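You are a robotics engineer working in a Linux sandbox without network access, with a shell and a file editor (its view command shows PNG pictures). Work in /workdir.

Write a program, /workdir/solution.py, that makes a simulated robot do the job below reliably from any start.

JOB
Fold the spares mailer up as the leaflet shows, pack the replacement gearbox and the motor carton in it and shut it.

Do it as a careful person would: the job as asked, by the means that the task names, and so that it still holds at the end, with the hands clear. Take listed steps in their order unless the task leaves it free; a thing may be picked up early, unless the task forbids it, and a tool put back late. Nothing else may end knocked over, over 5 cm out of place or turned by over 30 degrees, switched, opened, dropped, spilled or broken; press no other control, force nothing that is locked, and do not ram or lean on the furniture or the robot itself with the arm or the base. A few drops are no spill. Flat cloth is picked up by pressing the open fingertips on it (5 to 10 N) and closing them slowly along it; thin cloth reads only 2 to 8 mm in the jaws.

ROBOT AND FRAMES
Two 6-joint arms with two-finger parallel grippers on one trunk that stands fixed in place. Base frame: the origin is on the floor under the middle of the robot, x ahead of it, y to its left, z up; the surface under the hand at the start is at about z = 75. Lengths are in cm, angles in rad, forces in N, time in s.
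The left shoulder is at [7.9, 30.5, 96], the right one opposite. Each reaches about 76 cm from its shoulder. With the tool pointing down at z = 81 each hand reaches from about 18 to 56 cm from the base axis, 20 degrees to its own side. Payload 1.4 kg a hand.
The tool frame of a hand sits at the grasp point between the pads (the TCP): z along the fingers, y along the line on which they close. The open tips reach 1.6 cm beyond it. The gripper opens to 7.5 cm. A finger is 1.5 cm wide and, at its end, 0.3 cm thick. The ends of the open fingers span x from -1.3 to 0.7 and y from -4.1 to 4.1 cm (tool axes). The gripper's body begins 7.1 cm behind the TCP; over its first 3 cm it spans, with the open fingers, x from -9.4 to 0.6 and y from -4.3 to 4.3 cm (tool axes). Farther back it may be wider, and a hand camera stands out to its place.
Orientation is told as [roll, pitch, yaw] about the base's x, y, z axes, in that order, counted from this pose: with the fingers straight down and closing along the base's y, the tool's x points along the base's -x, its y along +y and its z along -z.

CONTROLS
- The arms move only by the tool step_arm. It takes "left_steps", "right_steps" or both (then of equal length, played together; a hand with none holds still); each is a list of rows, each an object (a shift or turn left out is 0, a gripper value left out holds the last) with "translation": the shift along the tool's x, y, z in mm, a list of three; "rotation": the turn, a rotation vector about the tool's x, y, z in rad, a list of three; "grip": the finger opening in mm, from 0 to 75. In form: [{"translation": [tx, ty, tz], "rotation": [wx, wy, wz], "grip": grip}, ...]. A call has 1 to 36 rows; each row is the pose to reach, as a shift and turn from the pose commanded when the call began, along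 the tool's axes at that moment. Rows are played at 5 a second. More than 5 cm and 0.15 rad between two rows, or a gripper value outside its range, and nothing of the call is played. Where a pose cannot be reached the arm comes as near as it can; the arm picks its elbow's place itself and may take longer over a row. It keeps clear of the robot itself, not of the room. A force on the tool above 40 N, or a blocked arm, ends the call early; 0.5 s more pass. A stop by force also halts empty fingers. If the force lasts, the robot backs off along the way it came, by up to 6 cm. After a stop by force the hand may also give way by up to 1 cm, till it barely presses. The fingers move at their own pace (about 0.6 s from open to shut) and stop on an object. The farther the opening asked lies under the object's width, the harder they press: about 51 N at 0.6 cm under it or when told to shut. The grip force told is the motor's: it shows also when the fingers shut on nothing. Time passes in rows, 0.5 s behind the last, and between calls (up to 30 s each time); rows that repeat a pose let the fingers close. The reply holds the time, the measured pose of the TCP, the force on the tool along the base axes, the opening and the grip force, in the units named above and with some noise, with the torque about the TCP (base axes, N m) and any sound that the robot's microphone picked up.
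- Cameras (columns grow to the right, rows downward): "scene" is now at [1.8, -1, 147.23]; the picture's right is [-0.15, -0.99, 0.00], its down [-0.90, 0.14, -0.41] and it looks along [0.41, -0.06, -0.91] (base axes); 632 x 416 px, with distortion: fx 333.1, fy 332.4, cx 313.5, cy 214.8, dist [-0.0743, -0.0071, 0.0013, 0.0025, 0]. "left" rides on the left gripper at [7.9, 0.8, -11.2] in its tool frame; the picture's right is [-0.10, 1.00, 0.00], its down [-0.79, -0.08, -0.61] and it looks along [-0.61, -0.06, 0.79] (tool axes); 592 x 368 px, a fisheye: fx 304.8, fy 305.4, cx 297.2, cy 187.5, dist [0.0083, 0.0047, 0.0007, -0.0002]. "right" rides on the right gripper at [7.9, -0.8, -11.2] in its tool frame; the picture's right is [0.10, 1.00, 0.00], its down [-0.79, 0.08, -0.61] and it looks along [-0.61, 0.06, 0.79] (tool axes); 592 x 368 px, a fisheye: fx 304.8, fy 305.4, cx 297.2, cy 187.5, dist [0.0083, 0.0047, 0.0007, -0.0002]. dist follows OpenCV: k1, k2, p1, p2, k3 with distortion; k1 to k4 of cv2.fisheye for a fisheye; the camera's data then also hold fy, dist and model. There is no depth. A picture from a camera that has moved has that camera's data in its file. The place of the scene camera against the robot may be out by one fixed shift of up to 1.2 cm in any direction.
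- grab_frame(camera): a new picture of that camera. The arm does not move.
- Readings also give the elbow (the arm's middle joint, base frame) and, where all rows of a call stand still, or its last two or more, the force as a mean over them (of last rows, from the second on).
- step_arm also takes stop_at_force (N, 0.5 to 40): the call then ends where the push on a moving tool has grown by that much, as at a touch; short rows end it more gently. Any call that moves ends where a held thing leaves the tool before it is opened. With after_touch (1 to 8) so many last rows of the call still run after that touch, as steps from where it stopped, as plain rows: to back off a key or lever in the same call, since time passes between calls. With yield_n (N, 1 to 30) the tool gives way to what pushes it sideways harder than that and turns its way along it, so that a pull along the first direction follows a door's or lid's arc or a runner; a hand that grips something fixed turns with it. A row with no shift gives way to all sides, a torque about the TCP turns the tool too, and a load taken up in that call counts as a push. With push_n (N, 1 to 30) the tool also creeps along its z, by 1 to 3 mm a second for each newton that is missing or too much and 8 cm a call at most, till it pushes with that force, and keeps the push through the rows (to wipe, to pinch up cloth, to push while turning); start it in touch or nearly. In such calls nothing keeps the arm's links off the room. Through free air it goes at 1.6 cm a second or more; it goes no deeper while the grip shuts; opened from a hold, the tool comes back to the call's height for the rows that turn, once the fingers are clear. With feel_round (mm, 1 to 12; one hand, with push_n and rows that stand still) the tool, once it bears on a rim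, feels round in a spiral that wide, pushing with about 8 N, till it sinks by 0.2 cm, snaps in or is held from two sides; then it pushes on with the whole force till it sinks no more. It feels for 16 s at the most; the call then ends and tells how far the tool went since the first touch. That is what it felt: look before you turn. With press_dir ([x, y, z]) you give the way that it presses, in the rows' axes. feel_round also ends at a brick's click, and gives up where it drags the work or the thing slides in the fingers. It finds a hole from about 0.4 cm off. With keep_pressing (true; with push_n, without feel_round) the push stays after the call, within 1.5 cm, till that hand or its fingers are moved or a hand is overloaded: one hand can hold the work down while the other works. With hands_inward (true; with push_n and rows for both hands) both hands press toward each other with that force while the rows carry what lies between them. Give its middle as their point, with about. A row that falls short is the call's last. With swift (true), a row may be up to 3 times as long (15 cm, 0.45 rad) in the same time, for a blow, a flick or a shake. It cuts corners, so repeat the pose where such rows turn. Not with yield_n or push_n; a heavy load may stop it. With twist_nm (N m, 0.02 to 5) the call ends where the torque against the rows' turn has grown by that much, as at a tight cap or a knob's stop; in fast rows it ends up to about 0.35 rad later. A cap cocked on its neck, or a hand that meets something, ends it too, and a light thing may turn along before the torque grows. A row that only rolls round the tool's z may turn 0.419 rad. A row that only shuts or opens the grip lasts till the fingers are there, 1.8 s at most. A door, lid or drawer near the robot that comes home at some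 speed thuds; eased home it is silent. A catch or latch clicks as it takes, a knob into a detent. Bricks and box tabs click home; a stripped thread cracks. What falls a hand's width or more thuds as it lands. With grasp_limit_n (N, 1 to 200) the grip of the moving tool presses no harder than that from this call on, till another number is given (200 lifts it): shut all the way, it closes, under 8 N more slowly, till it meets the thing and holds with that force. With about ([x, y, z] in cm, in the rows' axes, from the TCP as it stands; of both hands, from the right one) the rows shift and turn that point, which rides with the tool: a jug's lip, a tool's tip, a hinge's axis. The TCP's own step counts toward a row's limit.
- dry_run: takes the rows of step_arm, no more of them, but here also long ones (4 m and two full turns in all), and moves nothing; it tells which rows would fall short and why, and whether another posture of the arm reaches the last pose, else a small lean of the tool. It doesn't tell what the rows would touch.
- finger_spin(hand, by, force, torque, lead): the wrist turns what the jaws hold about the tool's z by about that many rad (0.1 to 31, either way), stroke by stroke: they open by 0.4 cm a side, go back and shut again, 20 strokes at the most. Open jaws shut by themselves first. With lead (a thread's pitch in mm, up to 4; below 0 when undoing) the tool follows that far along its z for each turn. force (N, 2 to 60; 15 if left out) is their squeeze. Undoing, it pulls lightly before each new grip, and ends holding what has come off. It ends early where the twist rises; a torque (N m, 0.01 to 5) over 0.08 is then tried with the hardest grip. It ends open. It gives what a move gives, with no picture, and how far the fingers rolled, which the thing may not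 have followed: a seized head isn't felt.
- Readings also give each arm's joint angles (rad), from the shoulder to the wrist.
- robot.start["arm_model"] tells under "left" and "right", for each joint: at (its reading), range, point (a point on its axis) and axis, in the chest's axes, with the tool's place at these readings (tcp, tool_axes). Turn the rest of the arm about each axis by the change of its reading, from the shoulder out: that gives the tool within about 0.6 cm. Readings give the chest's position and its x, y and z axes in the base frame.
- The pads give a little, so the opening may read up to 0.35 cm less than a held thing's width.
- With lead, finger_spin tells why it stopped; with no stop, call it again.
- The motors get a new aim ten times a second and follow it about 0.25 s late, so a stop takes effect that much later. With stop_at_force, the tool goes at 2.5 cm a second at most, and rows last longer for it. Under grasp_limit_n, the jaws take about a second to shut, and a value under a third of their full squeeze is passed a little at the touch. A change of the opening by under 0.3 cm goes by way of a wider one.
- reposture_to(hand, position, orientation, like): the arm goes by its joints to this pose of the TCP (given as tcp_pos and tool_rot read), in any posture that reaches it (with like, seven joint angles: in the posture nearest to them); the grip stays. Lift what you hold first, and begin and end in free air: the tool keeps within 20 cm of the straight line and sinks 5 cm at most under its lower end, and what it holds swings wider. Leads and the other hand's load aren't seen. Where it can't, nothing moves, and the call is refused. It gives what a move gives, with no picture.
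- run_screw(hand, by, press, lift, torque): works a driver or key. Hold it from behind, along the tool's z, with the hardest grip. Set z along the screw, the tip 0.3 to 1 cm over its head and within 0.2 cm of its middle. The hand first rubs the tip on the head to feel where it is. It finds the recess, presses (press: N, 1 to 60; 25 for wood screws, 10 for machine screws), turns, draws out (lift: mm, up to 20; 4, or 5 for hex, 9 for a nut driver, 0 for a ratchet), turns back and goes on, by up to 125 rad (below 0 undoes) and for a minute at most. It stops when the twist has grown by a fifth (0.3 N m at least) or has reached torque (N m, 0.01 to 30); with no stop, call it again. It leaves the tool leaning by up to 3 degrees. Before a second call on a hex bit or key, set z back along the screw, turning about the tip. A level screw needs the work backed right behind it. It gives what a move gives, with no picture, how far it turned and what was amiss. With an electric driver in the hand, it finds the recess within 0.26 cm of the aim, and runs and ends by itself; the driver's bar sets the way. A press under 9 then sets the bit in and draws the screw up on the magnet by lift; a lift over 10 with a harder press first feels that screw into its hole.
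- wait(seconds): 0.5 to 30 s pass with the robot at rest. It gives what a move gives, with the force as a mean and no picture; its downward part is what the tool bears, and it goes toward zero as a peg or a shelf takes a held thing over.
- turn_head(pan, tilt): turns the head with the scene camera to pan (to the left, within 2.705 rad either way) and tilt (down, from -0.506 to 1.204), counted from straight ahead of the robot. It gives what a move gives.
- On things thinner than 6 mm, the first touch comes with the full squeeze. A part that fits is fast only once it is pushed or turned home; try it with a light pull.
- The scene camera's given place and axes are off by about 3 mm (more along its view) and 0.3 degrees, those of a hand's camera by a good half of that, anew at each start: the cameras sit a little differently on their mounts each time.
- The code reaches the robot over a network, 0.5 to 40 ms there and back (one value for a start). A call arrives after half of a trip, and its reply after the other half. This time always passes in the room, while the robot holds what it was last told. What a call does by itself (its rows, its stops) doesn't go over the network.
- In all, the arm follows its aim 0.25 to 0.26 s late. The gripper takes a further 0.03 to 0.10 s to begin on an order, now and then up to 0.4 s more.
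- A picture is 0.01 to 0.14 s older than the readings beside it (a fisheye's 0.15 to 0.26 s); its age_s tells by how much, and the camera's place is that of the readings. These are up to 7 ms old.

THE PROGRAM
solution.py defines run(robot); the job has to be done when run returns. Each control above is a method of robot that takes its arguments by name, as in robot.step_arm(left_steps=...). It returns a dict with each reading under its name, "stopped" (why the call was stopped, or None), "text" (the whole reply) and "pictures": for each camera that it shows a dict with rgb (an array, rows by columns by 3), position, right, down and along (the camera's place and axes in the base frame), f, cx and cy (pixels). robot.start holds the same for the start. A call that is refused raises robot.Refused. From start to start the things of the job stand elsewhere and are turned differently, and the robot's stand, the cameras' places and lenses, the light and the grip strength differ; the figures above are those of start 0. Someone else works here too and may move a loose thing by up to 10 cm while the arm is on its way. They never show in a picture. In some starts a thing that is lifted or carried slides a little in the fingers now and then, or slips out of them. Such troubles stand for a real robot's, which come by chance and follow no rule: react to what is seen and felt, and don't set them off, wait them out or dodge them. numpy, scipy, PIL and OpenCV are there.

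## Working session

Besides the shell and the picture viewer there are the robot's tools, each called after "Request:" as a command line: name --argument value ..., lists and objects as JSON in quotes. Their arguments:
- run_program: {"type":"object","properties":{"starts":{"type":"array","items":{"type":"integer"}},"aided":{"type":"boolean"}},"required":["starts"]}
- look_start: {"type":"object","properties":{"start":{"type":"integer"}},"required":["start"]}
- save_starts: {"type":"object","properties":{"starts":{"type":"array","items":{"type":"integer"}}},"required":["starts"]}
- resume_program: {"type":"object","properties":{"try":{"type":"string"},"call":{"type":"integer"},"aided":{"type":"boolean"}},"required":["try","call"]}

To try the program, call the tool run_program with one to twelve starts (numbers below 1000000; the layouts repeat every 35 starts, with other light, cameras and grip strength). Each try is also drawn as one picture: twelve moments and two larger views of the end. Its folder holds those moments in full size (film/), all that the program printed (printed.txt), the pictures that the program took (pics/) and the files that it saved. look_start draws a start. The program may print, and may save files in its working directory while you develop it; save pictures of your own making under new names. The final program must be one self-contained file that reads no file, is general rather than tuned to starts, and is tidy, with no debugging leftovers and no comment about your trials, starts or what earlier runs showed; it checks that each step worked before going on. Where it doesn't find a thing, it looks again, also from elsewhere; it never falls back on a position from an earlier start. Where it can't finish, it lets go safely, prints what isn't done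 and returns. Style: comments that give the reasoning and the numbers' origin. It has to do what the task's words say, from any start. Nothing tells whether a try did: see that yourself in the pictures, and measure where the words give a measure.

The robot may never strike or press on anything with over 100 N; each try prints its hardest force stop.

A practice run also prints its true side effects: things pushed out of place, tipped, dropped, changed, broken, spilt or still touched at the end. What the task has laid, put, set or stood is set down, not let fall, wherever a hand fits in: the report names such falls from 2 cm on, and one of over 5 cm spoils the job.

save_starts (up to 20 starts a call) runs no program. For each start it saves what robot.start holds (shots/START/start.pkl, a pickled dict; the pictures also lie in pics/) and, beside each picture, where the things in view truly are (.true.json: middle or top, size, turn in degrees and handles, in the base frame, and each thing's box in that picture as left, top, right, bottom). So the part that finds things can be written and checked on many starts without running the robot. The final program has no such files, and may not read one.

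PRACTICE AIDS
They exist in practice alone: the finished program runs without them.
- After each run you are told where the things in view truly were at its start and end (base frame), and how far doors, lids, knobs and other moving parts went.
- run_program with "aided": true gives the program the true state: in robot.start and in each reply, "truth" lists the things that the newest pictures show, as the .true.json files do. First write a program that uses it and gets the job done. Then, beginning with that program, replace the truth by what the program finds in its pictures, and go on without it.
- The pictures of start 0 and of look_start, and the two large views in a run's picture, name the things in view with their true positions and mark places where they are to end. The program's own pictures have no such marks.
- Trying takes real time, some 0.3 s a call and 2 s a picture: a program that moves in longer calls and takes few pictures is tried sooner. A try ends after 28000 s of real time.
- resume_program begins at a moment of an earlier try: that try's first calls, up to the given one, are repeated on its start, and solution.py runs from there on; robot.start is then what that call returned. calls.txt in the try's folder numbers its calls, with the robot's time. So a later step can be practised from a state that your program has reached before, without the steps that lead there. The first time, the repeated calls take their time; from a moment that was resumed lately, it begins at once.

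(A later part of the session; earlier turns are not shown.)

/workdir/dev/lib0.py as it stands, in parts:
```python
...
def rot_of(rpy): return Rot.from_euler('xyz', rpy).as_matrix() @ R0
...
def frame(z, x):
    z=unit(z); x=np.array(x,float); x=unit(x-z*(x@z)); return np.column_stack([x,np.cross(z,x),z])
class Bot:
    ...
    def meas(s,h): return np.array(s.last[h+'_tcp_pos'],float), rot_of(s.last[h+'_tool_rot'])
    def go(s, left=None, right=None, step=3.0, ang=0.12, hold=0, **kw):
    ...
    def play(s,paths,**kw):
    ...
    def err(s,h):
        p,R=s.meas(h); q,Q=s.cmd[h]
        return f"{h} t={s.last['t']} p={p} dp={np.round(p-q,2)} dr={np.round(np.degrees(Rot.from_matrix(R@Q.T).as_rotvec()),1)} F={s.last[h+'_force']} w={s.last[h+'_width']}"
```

View /workdir/runs/004_start24/film.png

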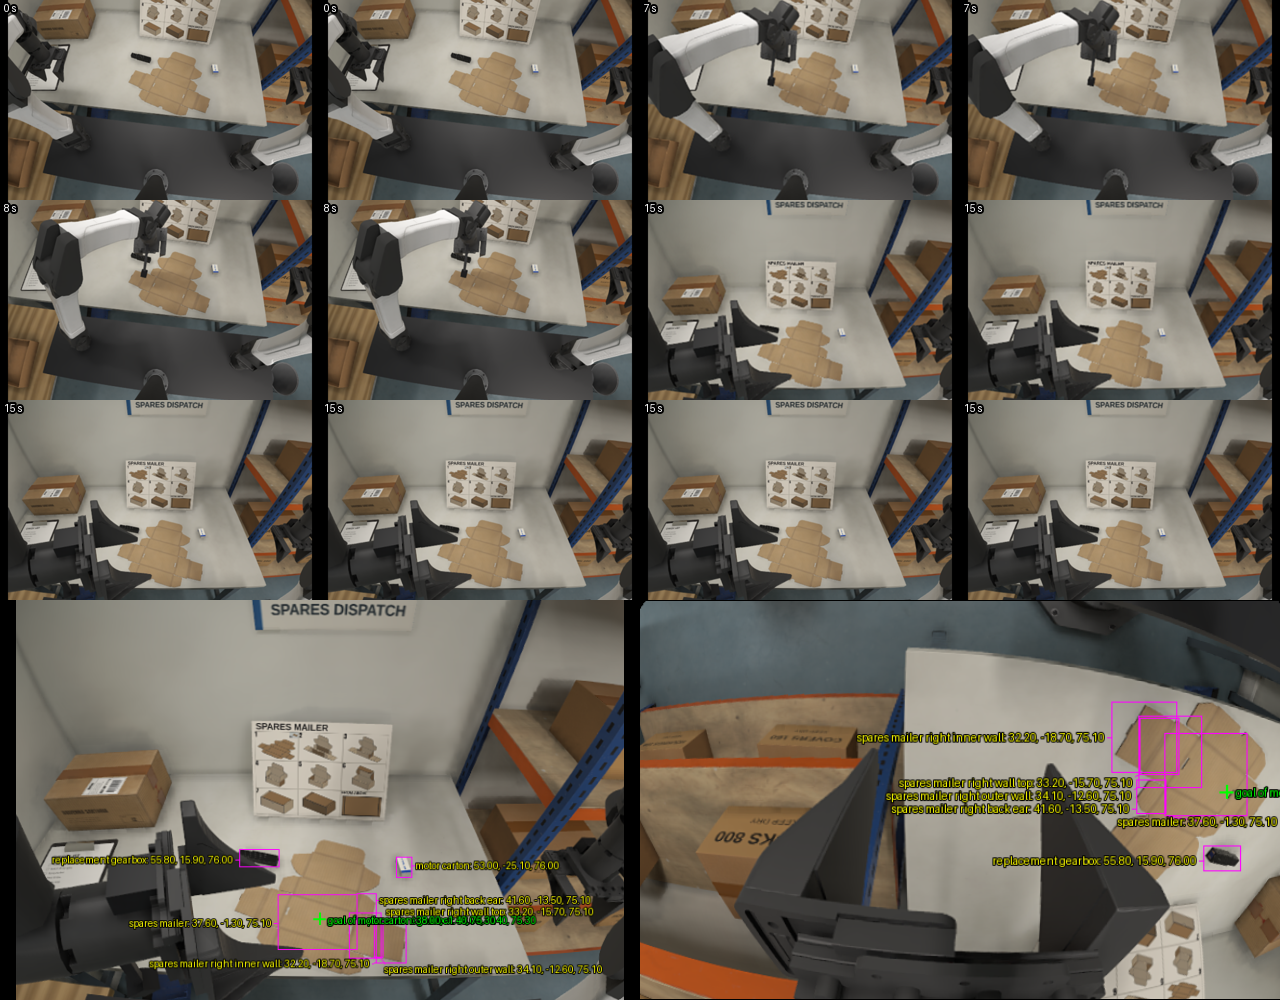

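```bash
cd /workdir && cat > dev/mont.py <<'E'
#!/usr/bin/env python3
"""mont.py out cols scale files..."""
import sys,cv2,numpy as np
out,cols,sc=sys.argv[1],int(sys.argv[2]),float(sys.argv[3])
ims=[]
for f in sys.argv[4:]:
    crop=None
    if '@' in f: f,c=f.split('@'); crop=list(map(int,c.split(',')))
    im=cv2.imread(f)
    if crop: im=im[crop[1]:crop[3],crop[0]:crop[2]]
    im=cv2.resize(im,None,fx=sc,fy=sc,interpolation=cv2.INTER_CUBIC if sc>1 else cv2.INTER_AREA)
    im=(255*(im/255.)**0.75).astype(np.uint8)
    cv2.putText(im,f.split('/')[-1][:-4],(3,14),0,0.5,(0,255,255),1); ims.append(im)
H=max(i.shape[0] for i in ims); W=max(i.shape[1] for i in ims)
rows=-(-len(ims)//cols); g=np.zeros((rows*H,cols*W,3),np.uint8)
for k,i in enumerate(ims): g[k//cols*H:k//cols*H+i.shape[0],k%cols*W:k%cols*W+i.shape[1]]=i
cv2.imwrite(out,g)
E
chmod +x dev/mont.py; P=runs/004_start24/pics; dev/mont.py tmp/m.png 2 1.5 $P/005_left.png $P/008_left.png $P/010_left.png $P/016_scene.png
```

```text
(no output)
```

View /workdir/tmp/m.png

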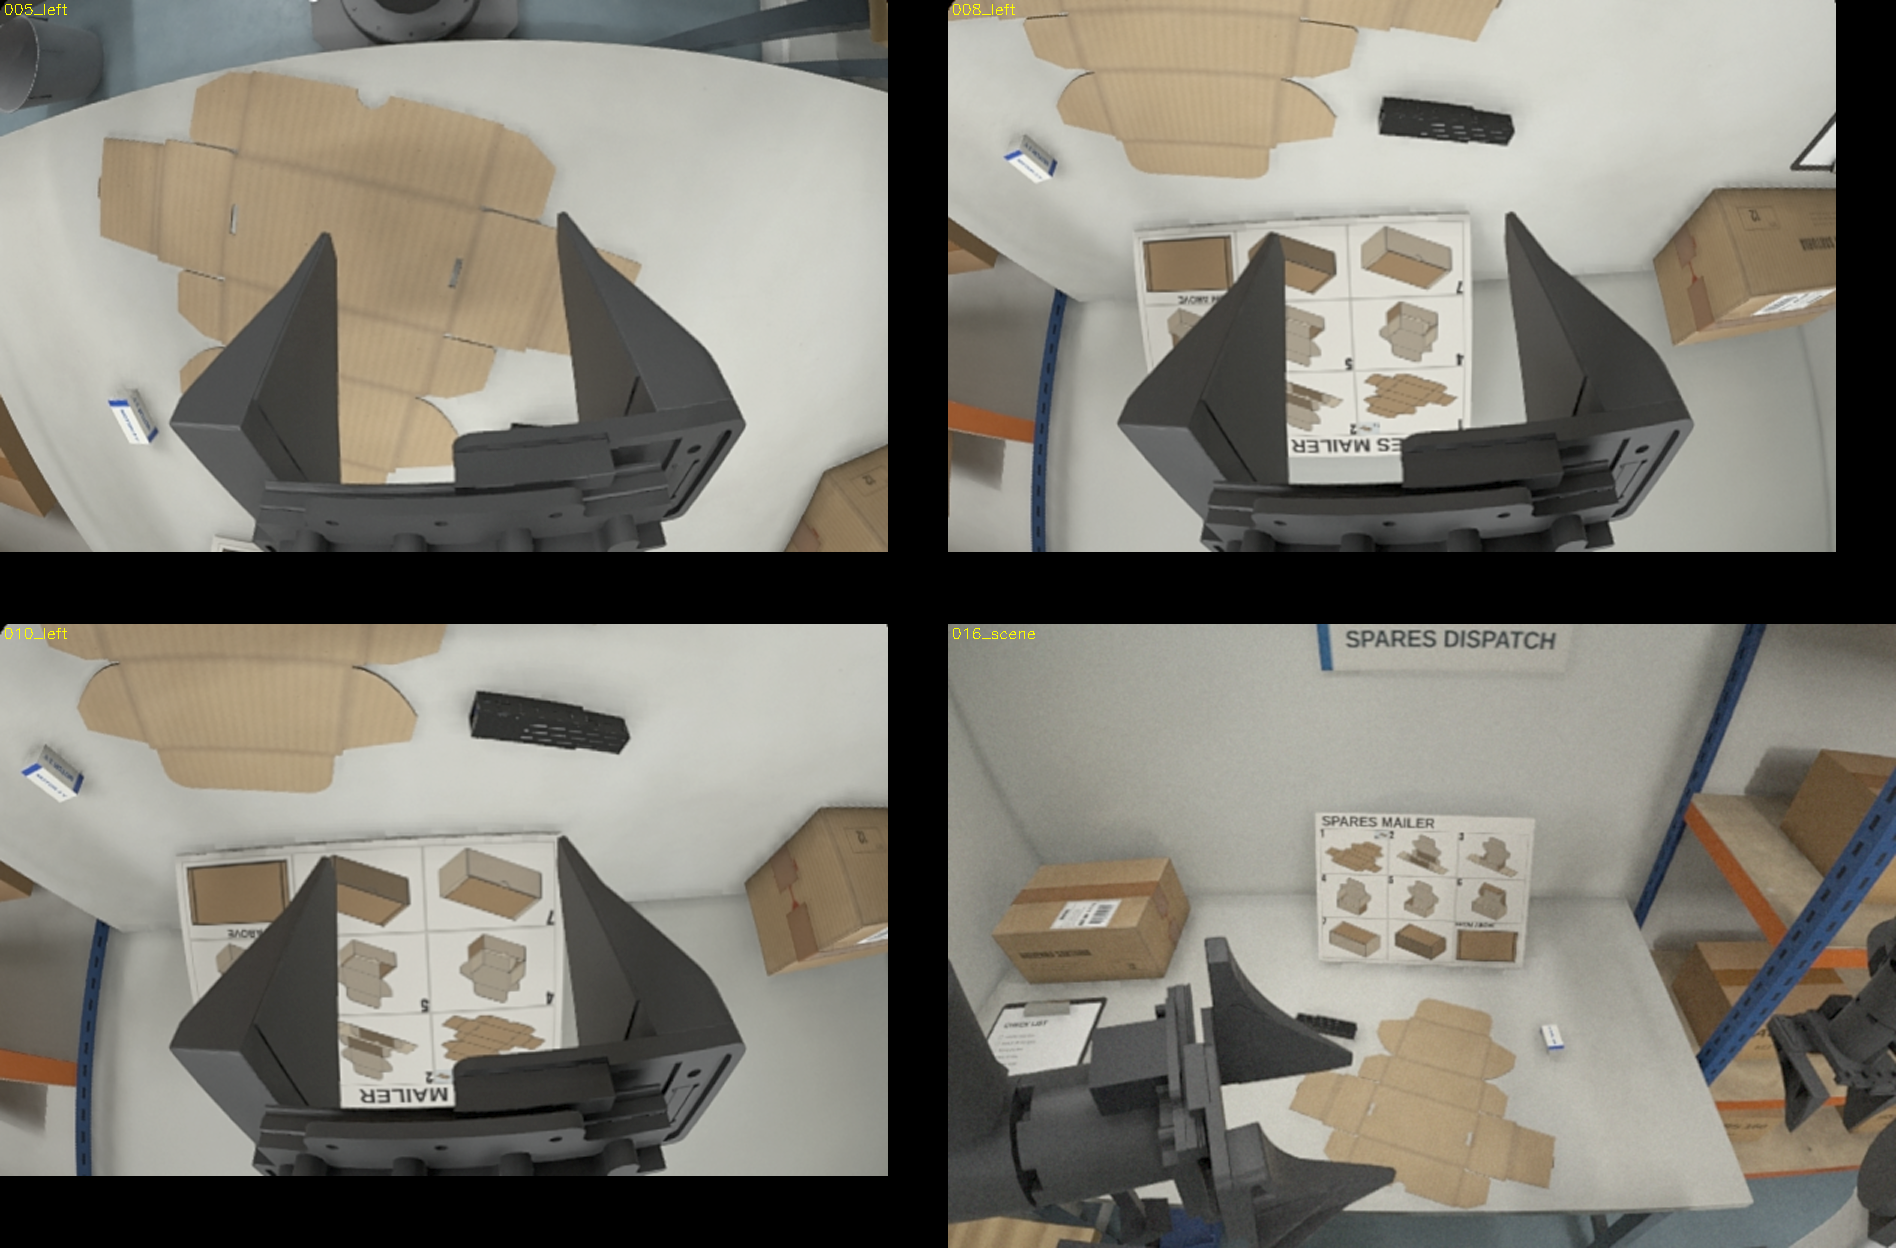

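```bash
cd /workdir && cat > tmp/k.py <<'E'
import pickle,numpy as np
from scipy.spatial.transform import Rotation as Rot
np.set_printoptions(precision=3,suppress=True)
# bring the model to a reference posture
for h in ('left','right'):
  out=[]
  for s in range(35):
    d=pickle.load(open(f'shots/{s}/start.pkl','rb')); m=d['arm_model'][h]
    P=np.array(m['point']+[m['tcp']]); A=np.array(m['axis']+m['tool_axes']); ref=[0,0,0,np.pi/2,np.pi/2,np.pi/2,0]
    for j in range(7):
        if j==2: continue
        R=Rot.from_rotvec(A[j]/np.linalg.norm(A[j])*(ref[j]-m['at'][j])).as_matrix()
        P[j+1:]=(P[j+1:]-P[j])@R.T+P[j]; A[j+1:]=A[j+1:]@R.T
    out.append(np.vstack([P,A]))
  print(h); print(np.hstack([np.mean(out,0),np.std(out,0)]))
for s in range(0,35,4):
    d=pickle.load(open(f'shots/{s}/start.pkl','rb'))
    R0=np.diag([-1,1,-1.])
    for h in ('left','right'):
        R=Rot.from_euler('xyz',d[h+'_tool_rot']).as_matrix()@R0; c=d['pictures'][h]
        print(s,h,d[h+'_tcp_pos'],R.T@(c['position']-d[h+'_tcp_pos']),R.T@c['along'],R.T@c['right'],c['f'],c['cx'],c['cy'])
    c=d['pictures']['scene']; print('   ',c['position'],c['f'],c['dist'],d['head pan, tilt'])
E
python3 tmp/k.py
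```

```text
left
[[ 6.    30.    -4.09   0.     0.     0.   ]
 [ 8.    29.998 -0.     0.003  0.003  0.   ]
 [ 8.    29.998 -0.     0.003  0.003  0.   ]
 [ 8.    29.997 26.4    0.003  0.003  0.003]
 [32.501 29.997 32.4    0.003  0.002  0.004]
 [36.449 30.    24.999  0.003  0.003  0.004]
 [32.5   30.    21.471  0.004  0.003  0.004]
 [28.1   30.     8.369  0.004  0.003  0.003]
 [ 0.     0.    -1.     0.     0.     0.   ]
 [ 0.     1.     0.     0.     0.     0.   ]
 [ 0.     0.     0.     0.     0.     0.   ]
 [ 0.     1.     0.     0.     0.     0.   ]
 [ 0.     1.     0.     0.     0.     0.   ]
 [ 1.    -0.    -0.     0.     0.     0.   ]
 [ 0.     0.     1.     0.     0.     0.   ]
 [-1.    -0.     0.     0.     0.     0.   ]
 [-0.     1.    -0.     0.     0.     0.   ]
 [-0.    -0.    -1.     0.     0.     0.   ]]
right
[[  6.    -30.     -4.09    0.      0.      0.   ]
 [  8.001 -29.998  -0.      0.003   0.003   0.   ]
 [  8.001 -29.998  -0.      0.003   0.003   0.   ]
 [  7.999 -29.998  26.399   0.003   0.003   0.003]
 [ 32.5   -29.997  32.4     0.003   0.003   0.003]
 [ 36.451 -30.001  25.      0.003   0.004   0.004]
 [ 32.5   -29.999  21.47    0.003   0.003   0.004]
 [ 28.101 -30.      8.371   0.004   0.003   0.003]
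 [  0.      0.      1.      0.      0.      0.   ]
 [ -0.      1.      0.      0.      0.      0.   ]
 [  0.      0.      0.      0.      0.      0.   ]
 [ -0.      1.      0.      0.      0.      0.   ]
 [ -0.      1.     -0.      0.      0.      0.   ]
 [ -1.     -0.     -0.      0.      0.      0.   ]
 [  0.     -0.     -1.      0.      0.      0.   ]
 [ -1.     -0.      0.      0.      0.      0.   ]
 [ -0.      1.     -0.      0.      0.      0.   ]
 [  0.     -0.     -1.      0.      0.      0.   ]]
0 left [30.45, 37.9, 96.12] [  7.843   0.729 -11.292] [-0.61  -0.061  0.79 ] [-0.098  0.995  0.001] 304.8 297.2 187.5
0 right [33.28, -29.25, 98.84] [  7.896  -0.761 -11.229] [-0.61   0.058  0.79 ] [0.097 0.995 0.002] 304.8 297.2 187.5
    [  1.8   -1.   147.23] 333.1 [-0.074 -0.007  0.001  0.003  0.   ] [-0.155, 1.147]
4 left [32.3, 23.34, 96.16] [  7.934   0.853 -11.262] [-0.608 -0.061  0.791] [-0.098  0.995  0.002] 304.8 297.2 187.5
4 right [29.93, -39.89, 95.94] [  7.926  -0.811 -11.223] [-0.609  0.059  0.791] [0.098 0.995 0.001] 304.8 297.2 187.5
    [  2.62   3.04 148.51] 342.6 [-0.074 -0.007  0.001  0.003  0.   ] [0.398, 0.969]
8 left [26.86, 4.82, 96.33] [  7.832   0.739 -11.29 ] [-0.608 -0.06   0.791] [-0.098  0.995  0.   ] 304.8 297.2 187.5
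8 right [29.51, -15.74, 102.91] [  7.884  -0.714 -11.229] [-0.607  0.059  0.793] [ 0.098  0.995 -0.   ] 304.8 297.2 187.5
    [  3.26   1.43 148.68] 321.8 [-0.074 -0.007  0.001  0.003  0.   ] [0.18, 0.946]
12 left [31.61, 10.47, 96.28] [  7.904   0.855 -11.29 ] [-0.609 -0.058  0.791] [-0.098  0.995 -0.002] 304.8 297.2 187.5
12 right [30.89, -12.52, 96.25] [  7.955  -0.778 -11.22 ] [-0.609  0.061  0.791] [ 0.097  0.995 -0.002] 304.8 297.2 187.5
    [  1.72   0.73 147.14] 350.3 [-0.074 -0.007  0.001  0.003  0.   ] [0.115, 1.161]
16 left [25.11, 47.44, 96.18] [  7.935   0.841 -11.291] [-0.609 -0.058  0.791] [-0.096  0.995 -0.001] 304.8 297.2 187.5
16 right [32.43, -8.54, 96.22] [  7.931  -0.796 -11.22 ] [-0.608  0.062  0.791] [ 0.1    0.995 -0.001] 304.8 297.2 187.5
    [  1.9   -0.93 147.31] 327.6 [-0.074 -0.007  0.001  0.003  0.   ] [-0.143, 1.134]
20 left [30.7, 12.99, 96.28] [  7.858   0.73  -11.303] [-0.609 -0.058  0.791] [-0.097  0.995 -0.002] 304.8 297.2 187.5
20 right [30.79, -12.86, 96.23] [  7.869  -0.753 -11.243] [-0.61   0.061  0.79 ] [ 0.098  0.995 -0.001] 304.8 297.2 187.5
    [  2.57   0.47 147.84] 328.8 [-0.074 -0.007  0.001  0.003  0.   ] [0.066, 1.058]
24 left [27.16, 45.28, 96.01] [  7.965   0.817 -11.289] [-0.61  -0.06   0.791] [-0.098  0.995 -0.   ] 304.8 297.2 187.5
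24 right [25.24, -47.65, 100.83] [  7.903  -0.82  -11.233] [-0.61   0.061  0.79 ] [ 0.098  0.995 -0.001] 304.8 297.2 187.5
    [  1.46   0.69 146.95] 325.8 [-0.074 -0.007  0.001  0.003  0.   ] [0.113, 1.192]
28 left [28.99, 42.53, 96.1] [  7.935   0.808 -11.282] [-0.608 -0.062  0.792] [-0.098  0.995  0.002] 304.8 297.2 187.5
28 right [33.27, -21.27, 99.2] [  7.875  -0.771 -11.227] [-0.608  0.057  0.792] [0.096 0.995 0.001] 304.8 297.2 187.5
    [  2.18  -0.08 147.48] 322.8 [-0.074 -0.007  0.001  0.003  0.   ] [-0.012, 1.11]
32 left [28.98, 16.98, 102.6] [  7.961   0.734 -11.264] [-0.61  -0.059  0.79 ] [-0.097  0.995 -0.001] 304.8 297.2 187.5
32 right [29.04, -41.77, 96.1] [  7.879  -0.812 -11.232] [-0.611  0.06   0.79 ] [ 0.097  0.995 -0.   ] 304.8 297.2 187.5
    [  2.03   1.64 147.52] 353.1 [-0.074 -0.007  0.001  0.003  0.   ] [0.243, 1.103]
```

```bash
cd /workdir && cat >> dev/lib0.py <<'E'
LO=np.array([-2.58,-1.536,0.035,-1.536,0.035,-2.059]); HI=np.array([3.019,2.059,3.054,1.536,3.106,2.059])
def Rz(a): c,s=np.cos(a),np.sin(a); return np.array([[c,-s,0],[s,c,0],[0,0,1.]])
def Ry(a): c,s=np.cos(a),np.sin(a); return np.array([[c,0,s],[0,1.,0],[-s,0,c]])
def Rx(a): c,s=np.cos(a),np.sin(a); return np.array([[1.,0,0],[0,c,-s],[0,s,c]])
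def fk(h,q,full=False):
    sg=1 if h=='left' else -1
    p0=np.array([6,30.*sg,96]); A=Rz(-sg*q[0]); p1=p0+A@[2,0,0]
    B=A@Ry(q[1]); p2=p1+B@[0,0,26.4]
    C=B@Ry(q[2]-np.pi/2); p3=p2+C@[24.5,0,6]
    D=C@Ry(q[3]-np.pi/2); p4=p3+D@[0,0,-7.4]
    E=D@Rx(sg*(q[4]-np.pi/2)); F=E@Rz(sg*q[5]); p=p4+F@[-4.4,0,-16.63]
    if full: return p,F@R0,np.array([p0,p1,p2,p3,p4,p4]),np.array([[0,0,-sg],A[:,1],A[:,1],A[:,1],sg*D[:,0],sg*E[:,2]])
    return p,F@R0
def ik(h,p,R):
    sg=1 if h=='left' else -1
    F=R@R0; w=np.asarray(p)-F@[-4.4,0,-16.63]-[6,30*sg,96]
    az=np.arctan2(w[1],w[0]); G=Rz(-az)@F
    pit=np.arctan2(G[0,2],G[2,2]); rol=-np.arcsin(np.clip(G[1,2],-1,1)); yaw=np.arctan2(G[1,0],G[1,1])
    r=np.hypot(w[0],w[1])-2+7.4*np.sin(pit); z=w[2]+7.4*np.cos(pit)
    L1,L2=26.4,np.hypot(24.5,6); d=np.hypot(r,z)
    c=(d*d-L1*L1-L2*L2)/(2*L1*L2); e=np.arccos(np.clip(c,-1,1))
    q2=np.arctan2(r,z)-np.arctan2(L2*np.sin(e),L1+L2*np.cos(e)); q3=e+np.arctan2(6,24.5)
    q=np.array([-sg*az,q2,q3,pit+np.pi-q2-q3,np.pi/2+sg*rol,sg*yaw])
    return q, min((q-LO).min(),(HI-q).min(),(L1+L2-d)/10)
def q6(r,h): return np.delete(np.array(r[h+'_joint angles']),2)
SH={'front wall':'F','back wall':'B','lid':'LID','tuck flap':'T','left front ear':'lfe','right front ear':'rfe','left back ear':'lbe','right back ear':'rbe','left outer wall':'lo','right outer wall':'ro','left wall top':'lt','right wall top':'rt','left inner wall':'li','right inner wall':'ri','left lid wing':'lw','right lid wing':'rw'}
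def tru(r):
    t=r['truth']; t=t['things'] if isinstance(t,dict) else t
    return {x['name']:x for x in t}
def tline(r):
    T=tru(r); o=''
    if 'spares mailer' in T: m=T['spares mailer']; o=f"M{m['centre']} {m['yaw']} tilt{m['tilt']} "
    return o+' '.join(f"{v}={T['spares mailer '+k]['now']:.0f}" for k,v in SH.items() if 'spares mailer '+k in T and abs(T['spares mailer '+k]['now'])>=0.5)
E
cat > tmp/k2.py <<'E'
exec(open('dev/lib0.py').read())
np.set_printoptions(precision=3,suppress=True,linewidth=200)
print(fk('left',[0.117, -0.761, 1.873, 1.031, 1.422, -0.098]), ik('left',[26.43, 25.53, 114.69],rot_of([0.001, -1.005, -0.297])))
print(ik('right',[25.25, -47.66, 100.83],rot_of([-0.017, 0.002, 0.0])))
print(ik('left',[33.46,5.93,92.04],rot_of([0,.3,0])))
for pitch in (0,-0.2,-0.4,-0.6,-0.8,-1.1,-1.4):
  for z in (76.6,82,90):
    o=f'pitch {pitch} z {z}: '
    for y in (-20,-10,0,10,20,30):
        xs=[x for x in range(10,90) if ik('left',[x,y,z],rot_of([0,pitch,0]))[1]>0.03]
        o+=f' y{y}:{xs[0] if xs else 0}-{xs[-1] if xs else 0}'
    print(o)
E
python3 tmp/k2.py
cat > dev/e2.py <<'E'
def run(robot):
    b=Bot(robot); t0=time.time()
    T=tru(robot.start); m=T['spares mailer']; c=np.array(m['centre'][:2]+[75.]); M=Rz(np.radians(m['yaw']))
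    W=lambda p: c+M@np.array(p,float)
    def pose(tip,z,x,g=0):
        R=M@frame(z,x); return (W(tip)-R@[0,0,1.6],R,g)
    def log(n,h):
        print(n,b.err(h),'|',tline(b.last),f'rt={time.time()-t0:.0f}', [l for l in b.last['text'].split('\n') if not l.startswith(('t:','left','right','chest','head'))])
    s=np.sin(np.radians(20)); cc=np.cos(np.radians(20))
    b.go(left=pose([-4,0,3],[s,0,-cc],[1,0,0]) if 0 else pose([-4,0,3],[s,0,-cc],[0,-1,0]),right=pose([24,0,3],[-1,0,-1],[0,-1,0]))
    log('above','left'); log('above','right')
    robot.grab_frame(camera='right');robot.grab_frame(camera='left');robot.grab_frame(camera='scene')
    for z in (2,1.5,1,0.5,0,-0.5,-1):
        b.go(left=pose([-4,0,z],[s,0,-cc],[0,-1,0]),right=pose([24,0,max(z,-0.5)],[-1,0,-1],[0,-1,0]),hold=2)
        log(z,'left'); log(z,'right')
    robot.grab_frame(camera='right');robot.grab_frame(camera='left');robot.grab_frame(camera='scene')
    for x in (23,22,21,20,19):
        b.go(right=pose([x,0,-0.5],[-1,0,-1],[0,-1,0]),step=0.5,hold=2); log(x,'right')
    robot.grab_frame(camera='right');robot.grab_frame(camera='scene')
    for z in (0,0.5,1,2):
        b.go(right=pose([19,0,z],[-1,0,-1],[0,-1,0]),step=0.5,hold=2); log(z,'right')
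    robot.grab_frame(camera='right');print(tline(robot.grab_frame(camera='scene')))
E
cat dev/lib0.py dev/e2.py > solution.py
```

```text
(array([ 26.452,  25.542, 114.719]), array([[-0.512,  0.291,  0.808],
       [ 0.158,  0.957, -0.244],
       [-0.845,  0.002, -0.536]])) (array([ 0.115, -0.761,  1.874,  1.032,  1.418, -0.098]), np.float64(0.5043055628449817))
(array([-0.633,  0.084,  1.626,  1.423,  1.586, -0.633]), np.float64(0.11288287683933951))
(array([0.582, 0.773, 1.081, 1.54 , 1.408, 0.561]), np.float64(-0.003789530890515813))
pitch 0 z 76.6:  y-20:10-19 y-10:10-36 y0:10-45 y10:10-50 y20:10-53 y30:12-54
pitch 0 z 82:  y-20:10-17 y-10:10-35 y0:10-44 y10:10-49 y20:10-52 y30:10-53
pitch 0 z 90:  y-20:0-0 y-10:10-30 y0:10-40 y10:10-46 y20:10-50 y30:10-51
pitch -0.2 z 76.6:  y-20:10-24 y-10:10-41 y0:10-50 y10:10-55 y20:10-58 y30:17-59
pitch -0.2 z 82:  y-20:10-21 y-10:10-40 y0:10-49 y10:10-54 y20:10-57 y30:10-58
pitch -0.2 z 90:  y-20:0-0 y-10:10-36 y0:10-46 y10:10-52 y20:10-55 y30:10-56
pitch -0.4 z 76.6:  y-20:10-29 y-10:10-46 y0:10-55 y10:10-60 y20:14-63 y30:22-64
pitch -0.4 z 82:  y-20:10-27 y-10:10-45 y0:10-54 y10:10-59 y20:10-62 y30:11-63
pitch -0.4 z 90:  y-20:0-0 y-10:10-41 y0:10-51 y10:10-57 y20:10-60 y30:10-61
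pitch -0.6 z 76.6:  y-20:10-35 y-10:10-51 y0:10-60 y10:10-65 y20:10-68 y30:27-69
pitch -0.6 z 82:  y-20:10-33 y-10:10-50 y0:10-59 y10:10-64 y20:10-67 y30:23-68
pitch -0.6 z 90:  y-20:14-23 y-10:10-47 y0:10-56 y10:10-62 y20:10-65 y30:13-66
pitch -0.8 z 76.6:  y-20:10-41 y-10:10-56 y0:10-64 y10:10-69 y20:12-72 y30:32-73
pitch -0.8 z 82:  y-20:10-39 y-10:10-55 y0:10-64 y10:10-69 y20:12-72 y30:30-73
pitch -0.8 z 90:  y-20:14-33 y-10:10-53 y0:10-62 y10:10-67 y20:12-70 y30:18-71
pitch -1.1 z 76.6:  y-20:11-49 y-10:10-62 y0:13-70 y10:15-75 y20:17-77 y30:41-78
pitch -1.1 z 82:  y-20:12-49 y-10:10-62 y0:13-70 y10:15-75 y20:17-77 y30:37-78
pitch -1.1 z 90:  y-20:16-46 y-10:10-61 y0:13-69 y10:15-74 y20:17-77 y30:31-77
pitch -1.4 z 76.6:  y-20:19-53 y-10:19-65 y0:20-72 y10:20-77 y20:21-80 y30:57-81
pitch -1.4 z 82:  y-20:19-55 y-10:19-66 y0:20-73 y10:20-78 y20:21-81 y30:53-81
pitch -1.4 z 90:  y-20:20-55 y-10:19-66 y0:20-74 y10:20-78 y20:21-81 y30:40-82
```

Request:
run_program --starts '[24]' --aided true

```text
start 24: the program ran to its end; ended at 24 s after 27 calls; force stops 0; side effects: spares box is still touched; picture: runs/005_start24/film.png
truly, at the start (base frame, cm): spares mailer middle [37.6, -1.3, 75.1], turned -107.0 degrees; replacement gearbox middle [55.8, 15.9, 76.0], turned 77.0 degrees; spares mailer inside top [38.0, -1.4, 75.3], turned -107.0 degrees; motor carton middle [53.0, -25.1, 76.0], turned 6.0 degrees; spares mailer right inner wall middle [32.2, -18.7, 75.1], turned to -0.0 degrees (shut 90.0, open 0.0); spares mailer left inner wall middle [43.0, 16.2, 75.1], turned to -0.0 degrees (shut 90.0, open 0.0); clipboard middle [45.5, 71.0, 75.9], turned -84.0 degrees; spares mailer left front ear middle [33.6, 11.0, 75.1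], turned to -0.0 degrees (shut 90.0, open 0.0); spares mailer right wall top middle [33.2, -15.7, 75.1], turned to -0.0 degrees (shut 90.0, open 0.0); spares mailer left wall top middle [42.1, 13.1, 75.1], turned to -0.0 degrees (shut 90.0, open 0.0); packing box middle [-7.0, 63.0, 79.0], turned 3.0 degrees; spares mailer left outer wall middle [41.1, 10.0, 75.1], turned to -0.0 degrees (shut 90.0, open 0.0); spares mailer right outer wall middle [34.1, -12.6, 75.1], turned to -0.0 degrees (shut 90.0, open 0.0); packing box lid middle [-7.5, 72.0, 89.0], turned to 105.0 degrees (shut 0.0, open 120.0); spares mailer right back ear middle [41.6, -13.5, 75.1], turned to 0.0 degrees (shut 90.0, open 0.0)
truly, at the end (base frame, cm): spares mailer middle [38.2, 0.1, 75.1], turned -108.0 degrees; replacement gearbox middle [55.8, 15.9, 76.0], turned 77.0 degrees; spares mailer inside top [38.6, 0.0, 75.3], turned -108.0 degrees; motor carton middle [53.0, -25.1, 76.0], turned 6.0 degrees; spares mailer right inner wall middle [32.6, -17.3, 75.2], turned to 0.1 degrees (shut 90.0, open 0.0); spares mailer right wall top middle [33.6, -14.2, 75.2], turned to 0.2 degrees (shut 90.0, open 0.0); spares mailer left outer wall middle [41.9, 11.4, 75.2], turned to 0.0 degrees (shut 90.0, open 0.0); spares mailer front wall middle [31.0, 2.5, 75.2], turned to 0.1 degrees (shut 90.0, open 0.0); spares mailer back wall middle [45.5, -2.2, 75.1], turned to 0.0 degrees (shut 90.0, open 0.0); spares mailer left front ear middle [34.4, 12.4, 75.2], turned to 0.0 degrees (shut 90.0, open 0.0); spares mailer left back ear middle [48.6, 7.8, 75.2], turned to 0.0 degrees (shut 90.0, open 0.0); spares mailer right outer wall middle [34.6, -11.1, 75.2], turned to 0.2 degrees (shut 90.0, open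 0.0); spares mailer left wall top middle [42.9, 14.5, 75.2], turned to 0.0 degrees (shut 90.0, open 0.0); spares mailer right back ear middle [42.1, -12.2, 75.2], turned to 0.0 degrees (shut 90.0, open 0.0); spares mailer right front ear middle [27.9, -7.6, 75.2], turned to -0.0 degrees (shut 90.0, open 0.0); spares mailer left inner wall middle [43.9, 17.5, 75.2], turned to -0.0 degrees (shut 90.0, open 0.0)
truly, parts that move: spares mailer right inner wall turns from 90 (shut) to 0 (open) degrees: -0 at the start, -0.1 to 0.1 on the way, 0.1 at the end; spares mailer left inner wall turns from 90 (shut) to 0 (open) degrees: -0 at the start, -0 to -0 on the way, -0 at the end; spares mailer left front ear turns from 90 (shut) to 0 (open) degrees: -0 at the start, -0 to -0 on the way, 0 at the end; spares mailer right wall top turns from 90 (shut) to 0 (open) degrees: -0 at the start, -0 to 0.2 on the way, 0.2 at the end; spares mailer left wall top turns from 90 (shut) to 0 (open) degrees: -0 at the start, -0 to -0 on the way, 0 at the end; spares mailer left outer wall turns from 90 (shut) to 0 (open) degrees: -0 at the start, -0 to -0 on the way, 0 at the end; spares mailer right outer wall turns from 90 (shut) to 0 (open) degrees: -0 at the start, -0 to 0.2 on the way, 0.2 at the end; packing box lid turns from 0 (shut) to 120 (open) degrees: 105 at the start, 105 to 105 on the way, 105 at the end
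7.0 tilt0  rt=12 []
0.5 right t=8.4 p=[ 30.26 -25.47  76.66] dp=[ 0.01 -0.14  0.03] dr=[-0.2 -0.1  0.1] F=[0.8, 0.1, 1.3] w=0.0 | M[37.6, -1.3, 75.1] -107.0 tilt0  rt=12 []
0 left t=9.5 p=[39.05  3.12 76.99] dp=[0.12 0.07 0.49] dr=[ 0.  -0.3  0.2] F=[-0.3, 1.1, 1.4] w=0.0 | M[37.6, -1.3, 75.1] -107.0 tilt0  rt=13 []
0 right t=9.5 p=[ 30.28 -25.43  76.22] dp=[ 0.03 -0.1   0.09] dr=[-0.2 -0.1  0.1] F=[-0.1, -0.2, 1.1] w=0.0 | M[37.6, -1.3, 75.1] -107.0 tilt0  rt=13 []
-0.5 left t=10.6 p=[39.02  3.08 76.95] dp=[0.09 0.03 0.95] dr=[ 0.  -0.3  0.2] F=[0.0, 0.4, 3.1] w=0.0 | M[37.6, -1.3, 75.1] -107.0 tilt0  rt=16 []
-0.5 right t=10.6 p=[ 30.25 -25.44  75.81] dp=[-0.   -0.11  0.18] dr=[-0.1 -0.1 -0. ] F=[-1.1, -0.1, 2.4] w=0.0 | M[37.6, -1.3, 75.1] -107.0 tilt0  rt=16 []
-1 left t=11.8 p=[39.02  3.1  76.9 ] dp=[0.09 0.05 1.4 ] dr=[-0.1 -0.3  0.2] F=[-1.0, 1.6, 4.6] w=0.0 | M[37.6, -1.3, 75.1] -107.0 tilt0  rt=18 []
-1 right t=11.8 p=[ 30.25 -25.44  75.81] dp=[-0.   -0.11  0.18] dr=[-0.1 -0.1 -0. ] F=[-0.6, 0.3, 2.4] w=0.0 | M[37.6, -1.3, 75.1] -107.0 tilt0  rt=18 []
23 right t=13.2 p=[ 30.64 -24.87  75.88] dp=[ 0.1  -0.49  0.25] dr=[-0.1  0.3 -0.8] F=[0.3, -5.0, 2.8] w=0.0 | M[37.6, -1.3, 75.1] -107.0 tilt0  rt=23 []
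22 right t=14.5 p=[ 31.05 -24.1   75.9 ] dp=[ 0.21 -0.68  0.27] dr=[-0.2  0.4 -1.2] F=[-0.5, -6.7, 4.9] w=0.0 | M[37.6, -1.3, 75.1] -107.0 tilt0  rt=26 []
21 right t=15.8 p=[ 31.39 -23.23  76.  ] dp=[ 0.26 -0.77  0.37] dr=[-0.3  0.2 -1.3] F=[-1.4, -7.6, 5.4] w=0.0 | M[37.7, -1.1, 75.1] -107.0 tilt0  rt=29 []
20 right t=17.2 p=[ 31.54 -22.52  75.98] dp=[ 0.12 -1.01  0.35] dr=[-0.2  0.8 -1.7] F=[-1.5, -10.6, 7.7] w=0.0 | M[38.0, -0.5, 75.1] -108.0 tilt0  rt=32 []
19 right t=18.7 p=[ 31.71 -21.86  76.05] dp=[-0.   -1.31  0.42] dr=[-0.8  1.2 -2.1] F=[-3.0, -12.7, 9.2] w=0.0 | M[38.2, 0.0, 75.1] -108.0 tilt0  rt=37 []
0 right t=19.9 p=[ 31.72 -21.72  76.13] dp=[ 0.01 -1.17 -0.  ] dr=[-1.6  0.9 -1.7] F=[-0.5, -10.5, 5.6] w=0.0 | M[38.2, 0.1, 75.1] -108.0 tilt0  rt=41 []
0.5 right t=21.0 p=[ 31.74 -21.73  76.2 ] dp=[ 0.03 -1.18 -0.43] dr=[-1.8  0.9 -1.6] F=[-0.2, -8.0, 1.8] w=0.0 | M[38.2, 0.1, 75.1] -108.0 tilt0  rt=43 []
1 right t=22.2 p=[ 31.79 -21.68  76.29] dp=[ 0.08 -1.13 -0.84] dr=[-3.1  0.6 -1.2] F=[0.4, -6.8, -0.7] w=0.0 | M[38.2, 0.1, 75.1] -108.0 tilt0  rt=44 []
2 right t=23.5 p=[ 31.79 -20.83  77.82] dp=[ 0.08 -0.28 -0.31] dr=[-1.  -0.2 -0.1] F=[0.2, -1.5, -1.0] w=0.0 | M[38.2, 0.1, 75.1] -108.0 tilt0  rt=47 []
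M[38.2, 0.1, 75.1] -108.0 tilt0
```

```bash
cd /workdir; head -12 runs/005_start24/printed.txt | cut -c1-130; ls runs/005_start24/pics/*.png; P=runs/005_start24/pics; dev/mont.py tmp/m.png 3 1 $(ls $P/*.png | tail -n +4|head -9)
```

```text
above left t=3.8 p=[38.84  3.2  79.75] dp=[-0.09  0.15  0.25] dr=[ 0.1 -0.2  0.1] F=[-8.1, 3.5, 1.0] w=0.0 | M[37.6, -1.3, 75.1] -
above right t=3.8 p=[ 30.47 -25.59  79.19] dp=[ 0.22 -0.26  0.06] dr=[-0.4 -0.5  0. ] F=[0.3, 1.4, 3.2] w=0.0 | M[37.6, -1.3, 75.1
2 left t=5.0 p=[38.98  3.12 78.85] dp=[0.05 0.07 0.35] dr=[ 0.1 -0.2  0.1] F=[-0.5, 1.3, 0.5] w=0.0 | M[37.6, -1.3, 75.1] -107.0 t
2 right t=5.0 p=[ 30.29 -25.43  78.18] dp=[ 0.04 -0.1   0.05] dr=[-0.3 -0.2  0.2] F=[-1.8, 0.2, 3.2] w=0.0 | M[37.6, -1.3, 75.1] -
1.5 left t=6.1 p=[39.    3.13 78.36] dp=[0.07 0.08 0.36] dr=[ 0.1 -0.2  0.1] F=[-0.8, 1.1, 0.5] w=0.0 | M[37.6, -1.3, 75.1] -107.0
1.5 right t=6.1 p=[ 30.31 -25.45  77.67] dp=[ 0.06 -0.12  0.04] dr=[-0.3 -0.2  0.1] F=[-0.2, -0.4, 0.4] w=0.0 | M[37.6, -1.3, 75.1
1 left t=7.2 p=[39.09  3.09 77.82] dp=[0.16 0.04 0.32] dr=[ 0.  -0.3  0.2] F=[2.2, -0.6, -0.4] w=0.0 | M[37.6, -1.3, 75.1] -107.0 
1 right t=7.2 p=[ 30.31 -25.5   77.22] dp=[ 0.06 -0.17  0.09] dr=[-0.3 -0.2  0.1] F=[-1.0, -0.1, 1.7] w=0.0 | M[37.6, -1.3, 75.1] 
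0.5 left t=8.4 p=[39.05  3.12 77.4 ] dp=[0.12 0.07 0.4 ] dr=[ 0.  -0.3  0.1] F=[1.5, 0.7, 1.2] w=0.0 | M[37.6, -1.3, 75.1] -107.0 
0.5 right t=8.4 p=[ 30.26 -25.47  76.66] dp=[ 0.01 -0.14  0.03] dr=[-0.2 -0.1  0.1] F=[0.8, 0.1, 1.3] w=0.0 | M[37.6, -1.3, 75.1] 
0 left t=9.5 p=[39.05  3.12 76.99] dp=[0.12 0.07 0.49] dr=[ 0.  -0.3  0.2] F=[-0.3, 1.1, 1.4] w=0.0 | M[37.6, -1.3, 75.1] -107.0 t
0 right t=9.5 p=[ 30.28 -25.43  76.22] dp=[ 0.03 -0.1   0.09] dr=[-0.2 -0.1  0.1] F=[-0.1, -0.2, 1.1] w=0.0 | M[37.6, -1.3, 75.1] 
runs/005_start24/pics/000_left.png
runs/005_start24/pics/000_right.png
runs/005_start24/pics/000_scene.png
runs/005_start24/pics/002_right.png
runs/005_start24/pics/003_left.png
runs/005_start24/pics/004_scene.png
runs/005_start24/pics/013_right.png
runs/005_start24/pics/014_left.png
runs/005_start24/pics/015_scene.png
runs/005_start24/pics/022_right.png
runs/005_start24/pics/023_scene.png
runs/005_start24/pics/028_right.png
runs/005_start24/pics/029_scene.png
```

View /workdir/tmp/m.png

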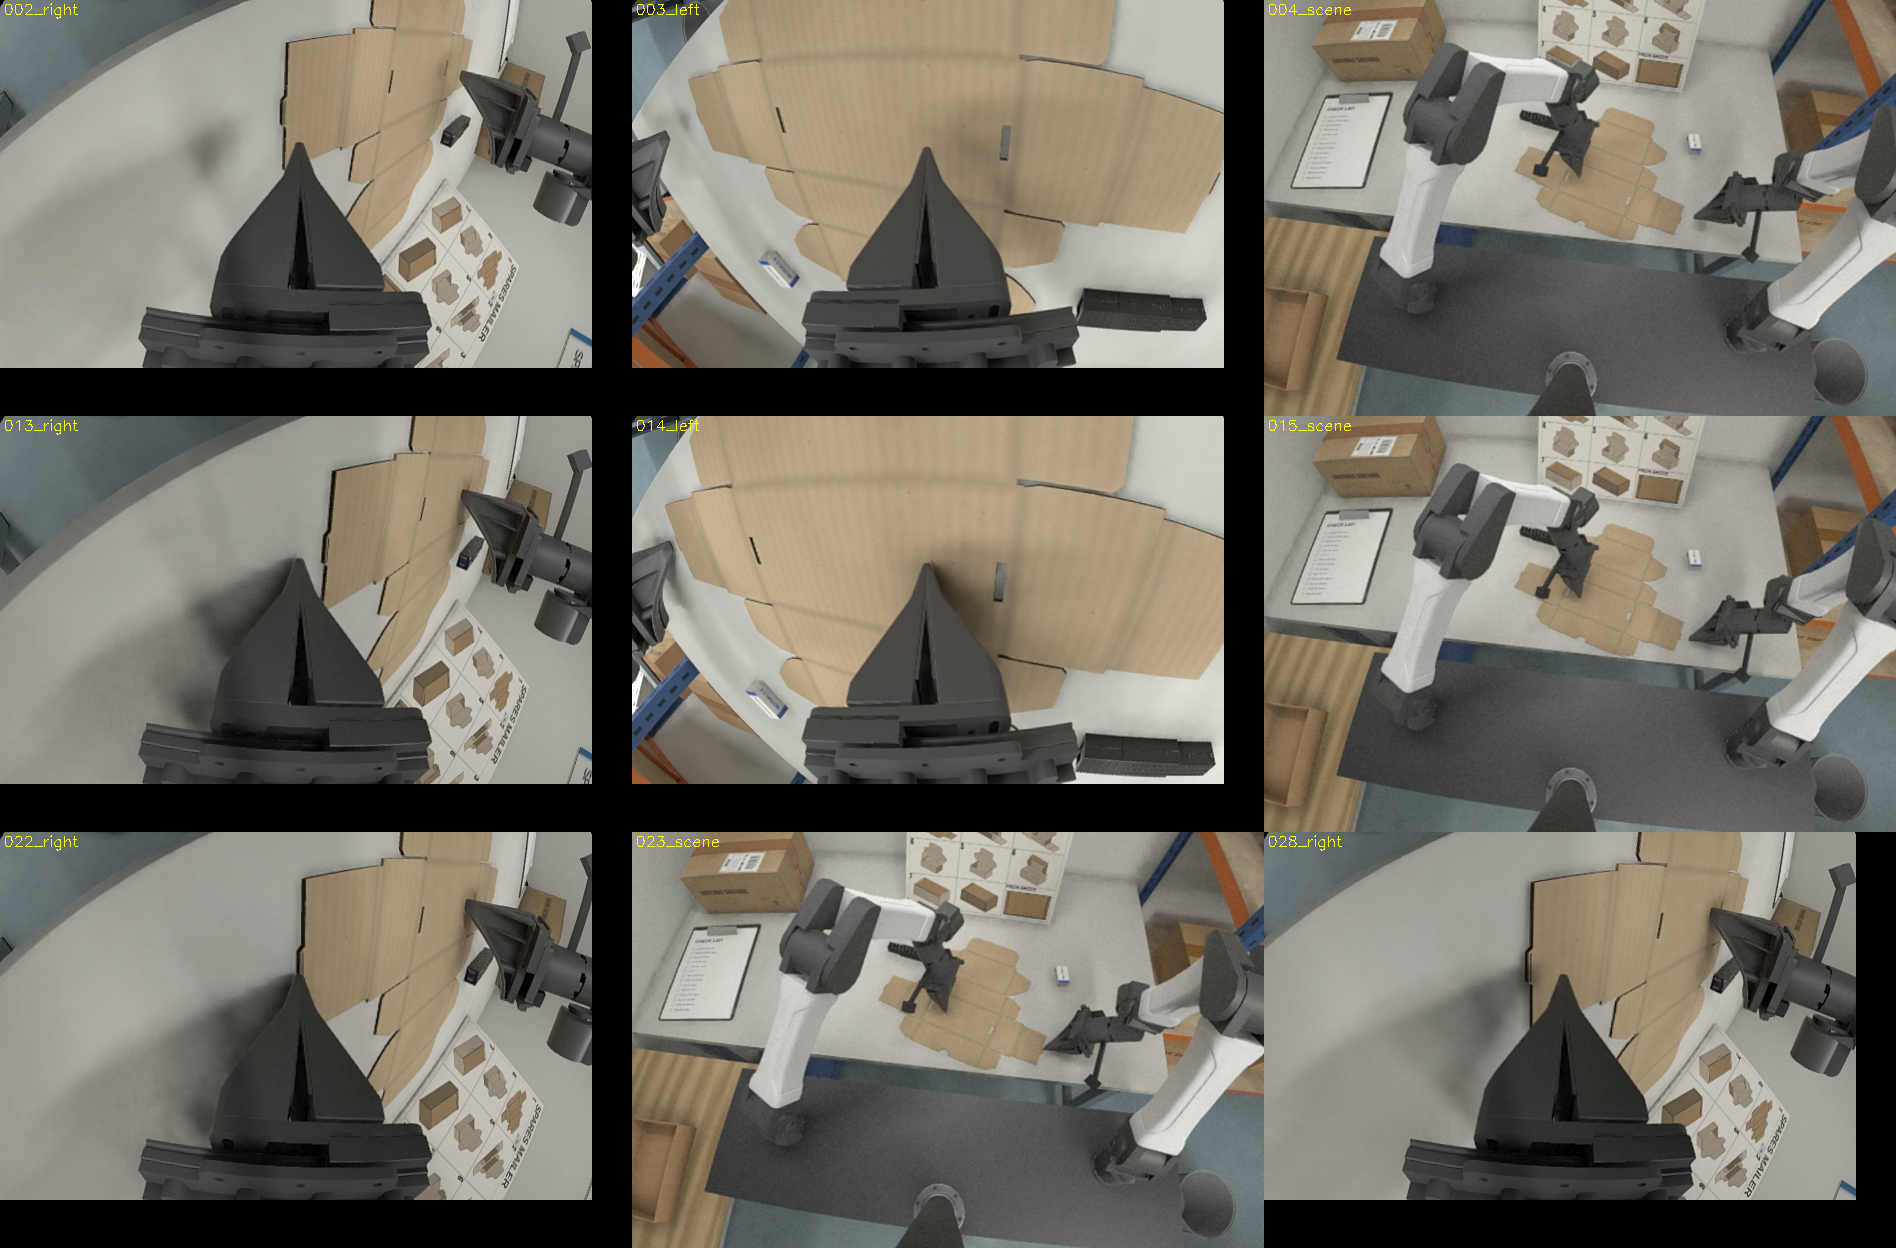

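```bash
cd /workdir && cat > dev/e3.py <<'E'
def run(robot):
    b=Bot(robot); t0=time.time(); out=open('log.txt','w')
    T=tru(robot.start); m=T['spares mailer']; c=np.array(m['centre'][:2]+[75.]); M=Rz(np.radians(m['yaw']))
    W=lambda p: c+M@np.array(p,float)
    def pose(tip,z,x,g=0):
        R=M@frame(z,x); return (W(tip)-R@[0,0,1.6],R,g)
    def log(n,h='right'):
        p,R=b.meas(h); tip=M.T@(p+R@[0,0,1.6]-c)
        print(n,f"t={b.last['t']} tip={np.round(tip,2)} F={np.round(M.T@b.last[h+'_force'],1)} |",tline(b.last),f'rt={time.time()-t0:.0f}', [l for l in b.last['text'].split('\n') if not l.startswith(('t:','left','right','chest','head'))],file=out,flush=True)
    zl=[0.5,0,-1]; zr=[-0.15,0,-1]; X=[0,-1,0]
    b.go(left=pose([-5,0,3],zl,X),right=pose([23,3,3],zr,X))
    b.go(left=pose([-5,0,-2.5],zl,X),right=pose([22.5,3,0],zr,X),step=1)
    log('down'); log('downL','left')
    b.go(right=pose([20.4,3,0],zr,X),step=0.5); log('butt')
    def arc(a0,a1,r0,r1,n,hx=8.83):
        b.play({'right':[pose([hx+r*np.cos(a),3,r*np.sin(a)],zr,X) for a,r in zip(np.radians(np.linspace(a0,a1,n+1))[1:],np.linspace(r0,r1,n+1)[1:])]})
    arc(0,5,11.55,11.55,3); log('5')
    arc(5,10,11.55,11.55,3); log('10')
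    arc(10,20,11.55,11.55,3); log('20')
    robot.grab_frame(camera='right'); robot.grab_frame(camera='scene')
    arc(20,35,11.55,11.55,4); log('35')
    b.go(right=pose([16,3,5.5],zr,X),step=0.7); log('under')
    b.go(right=pose([14,3,4],[-1,0,-1],X),step=1); log('under2')
    robot.grab_frame(camera='right'); robot.grab_frame(camera='scene')
    b.go(right=pose([18,3,1.5],[-1,0,-1],X),step=1); log('back')
    for x,z in ((11,4),(9.3,4),(7,4)):
        b.go(right=pose([x,1,z],[-1,0,-1],X),step=1.5); log(f'in {x}')
        b.go(right=pose([17,1,2.5],[-1,0,-1],X),step=1.5); log('back')
    b.last=robot.wait(seconds=3); log('wait')
    robot.grab_frame(camera='right'); robot.grab_frame(camera='scene')
E
cat dev/lib0.py dev/e3.py > solution.py
```

```text
(no output)
```

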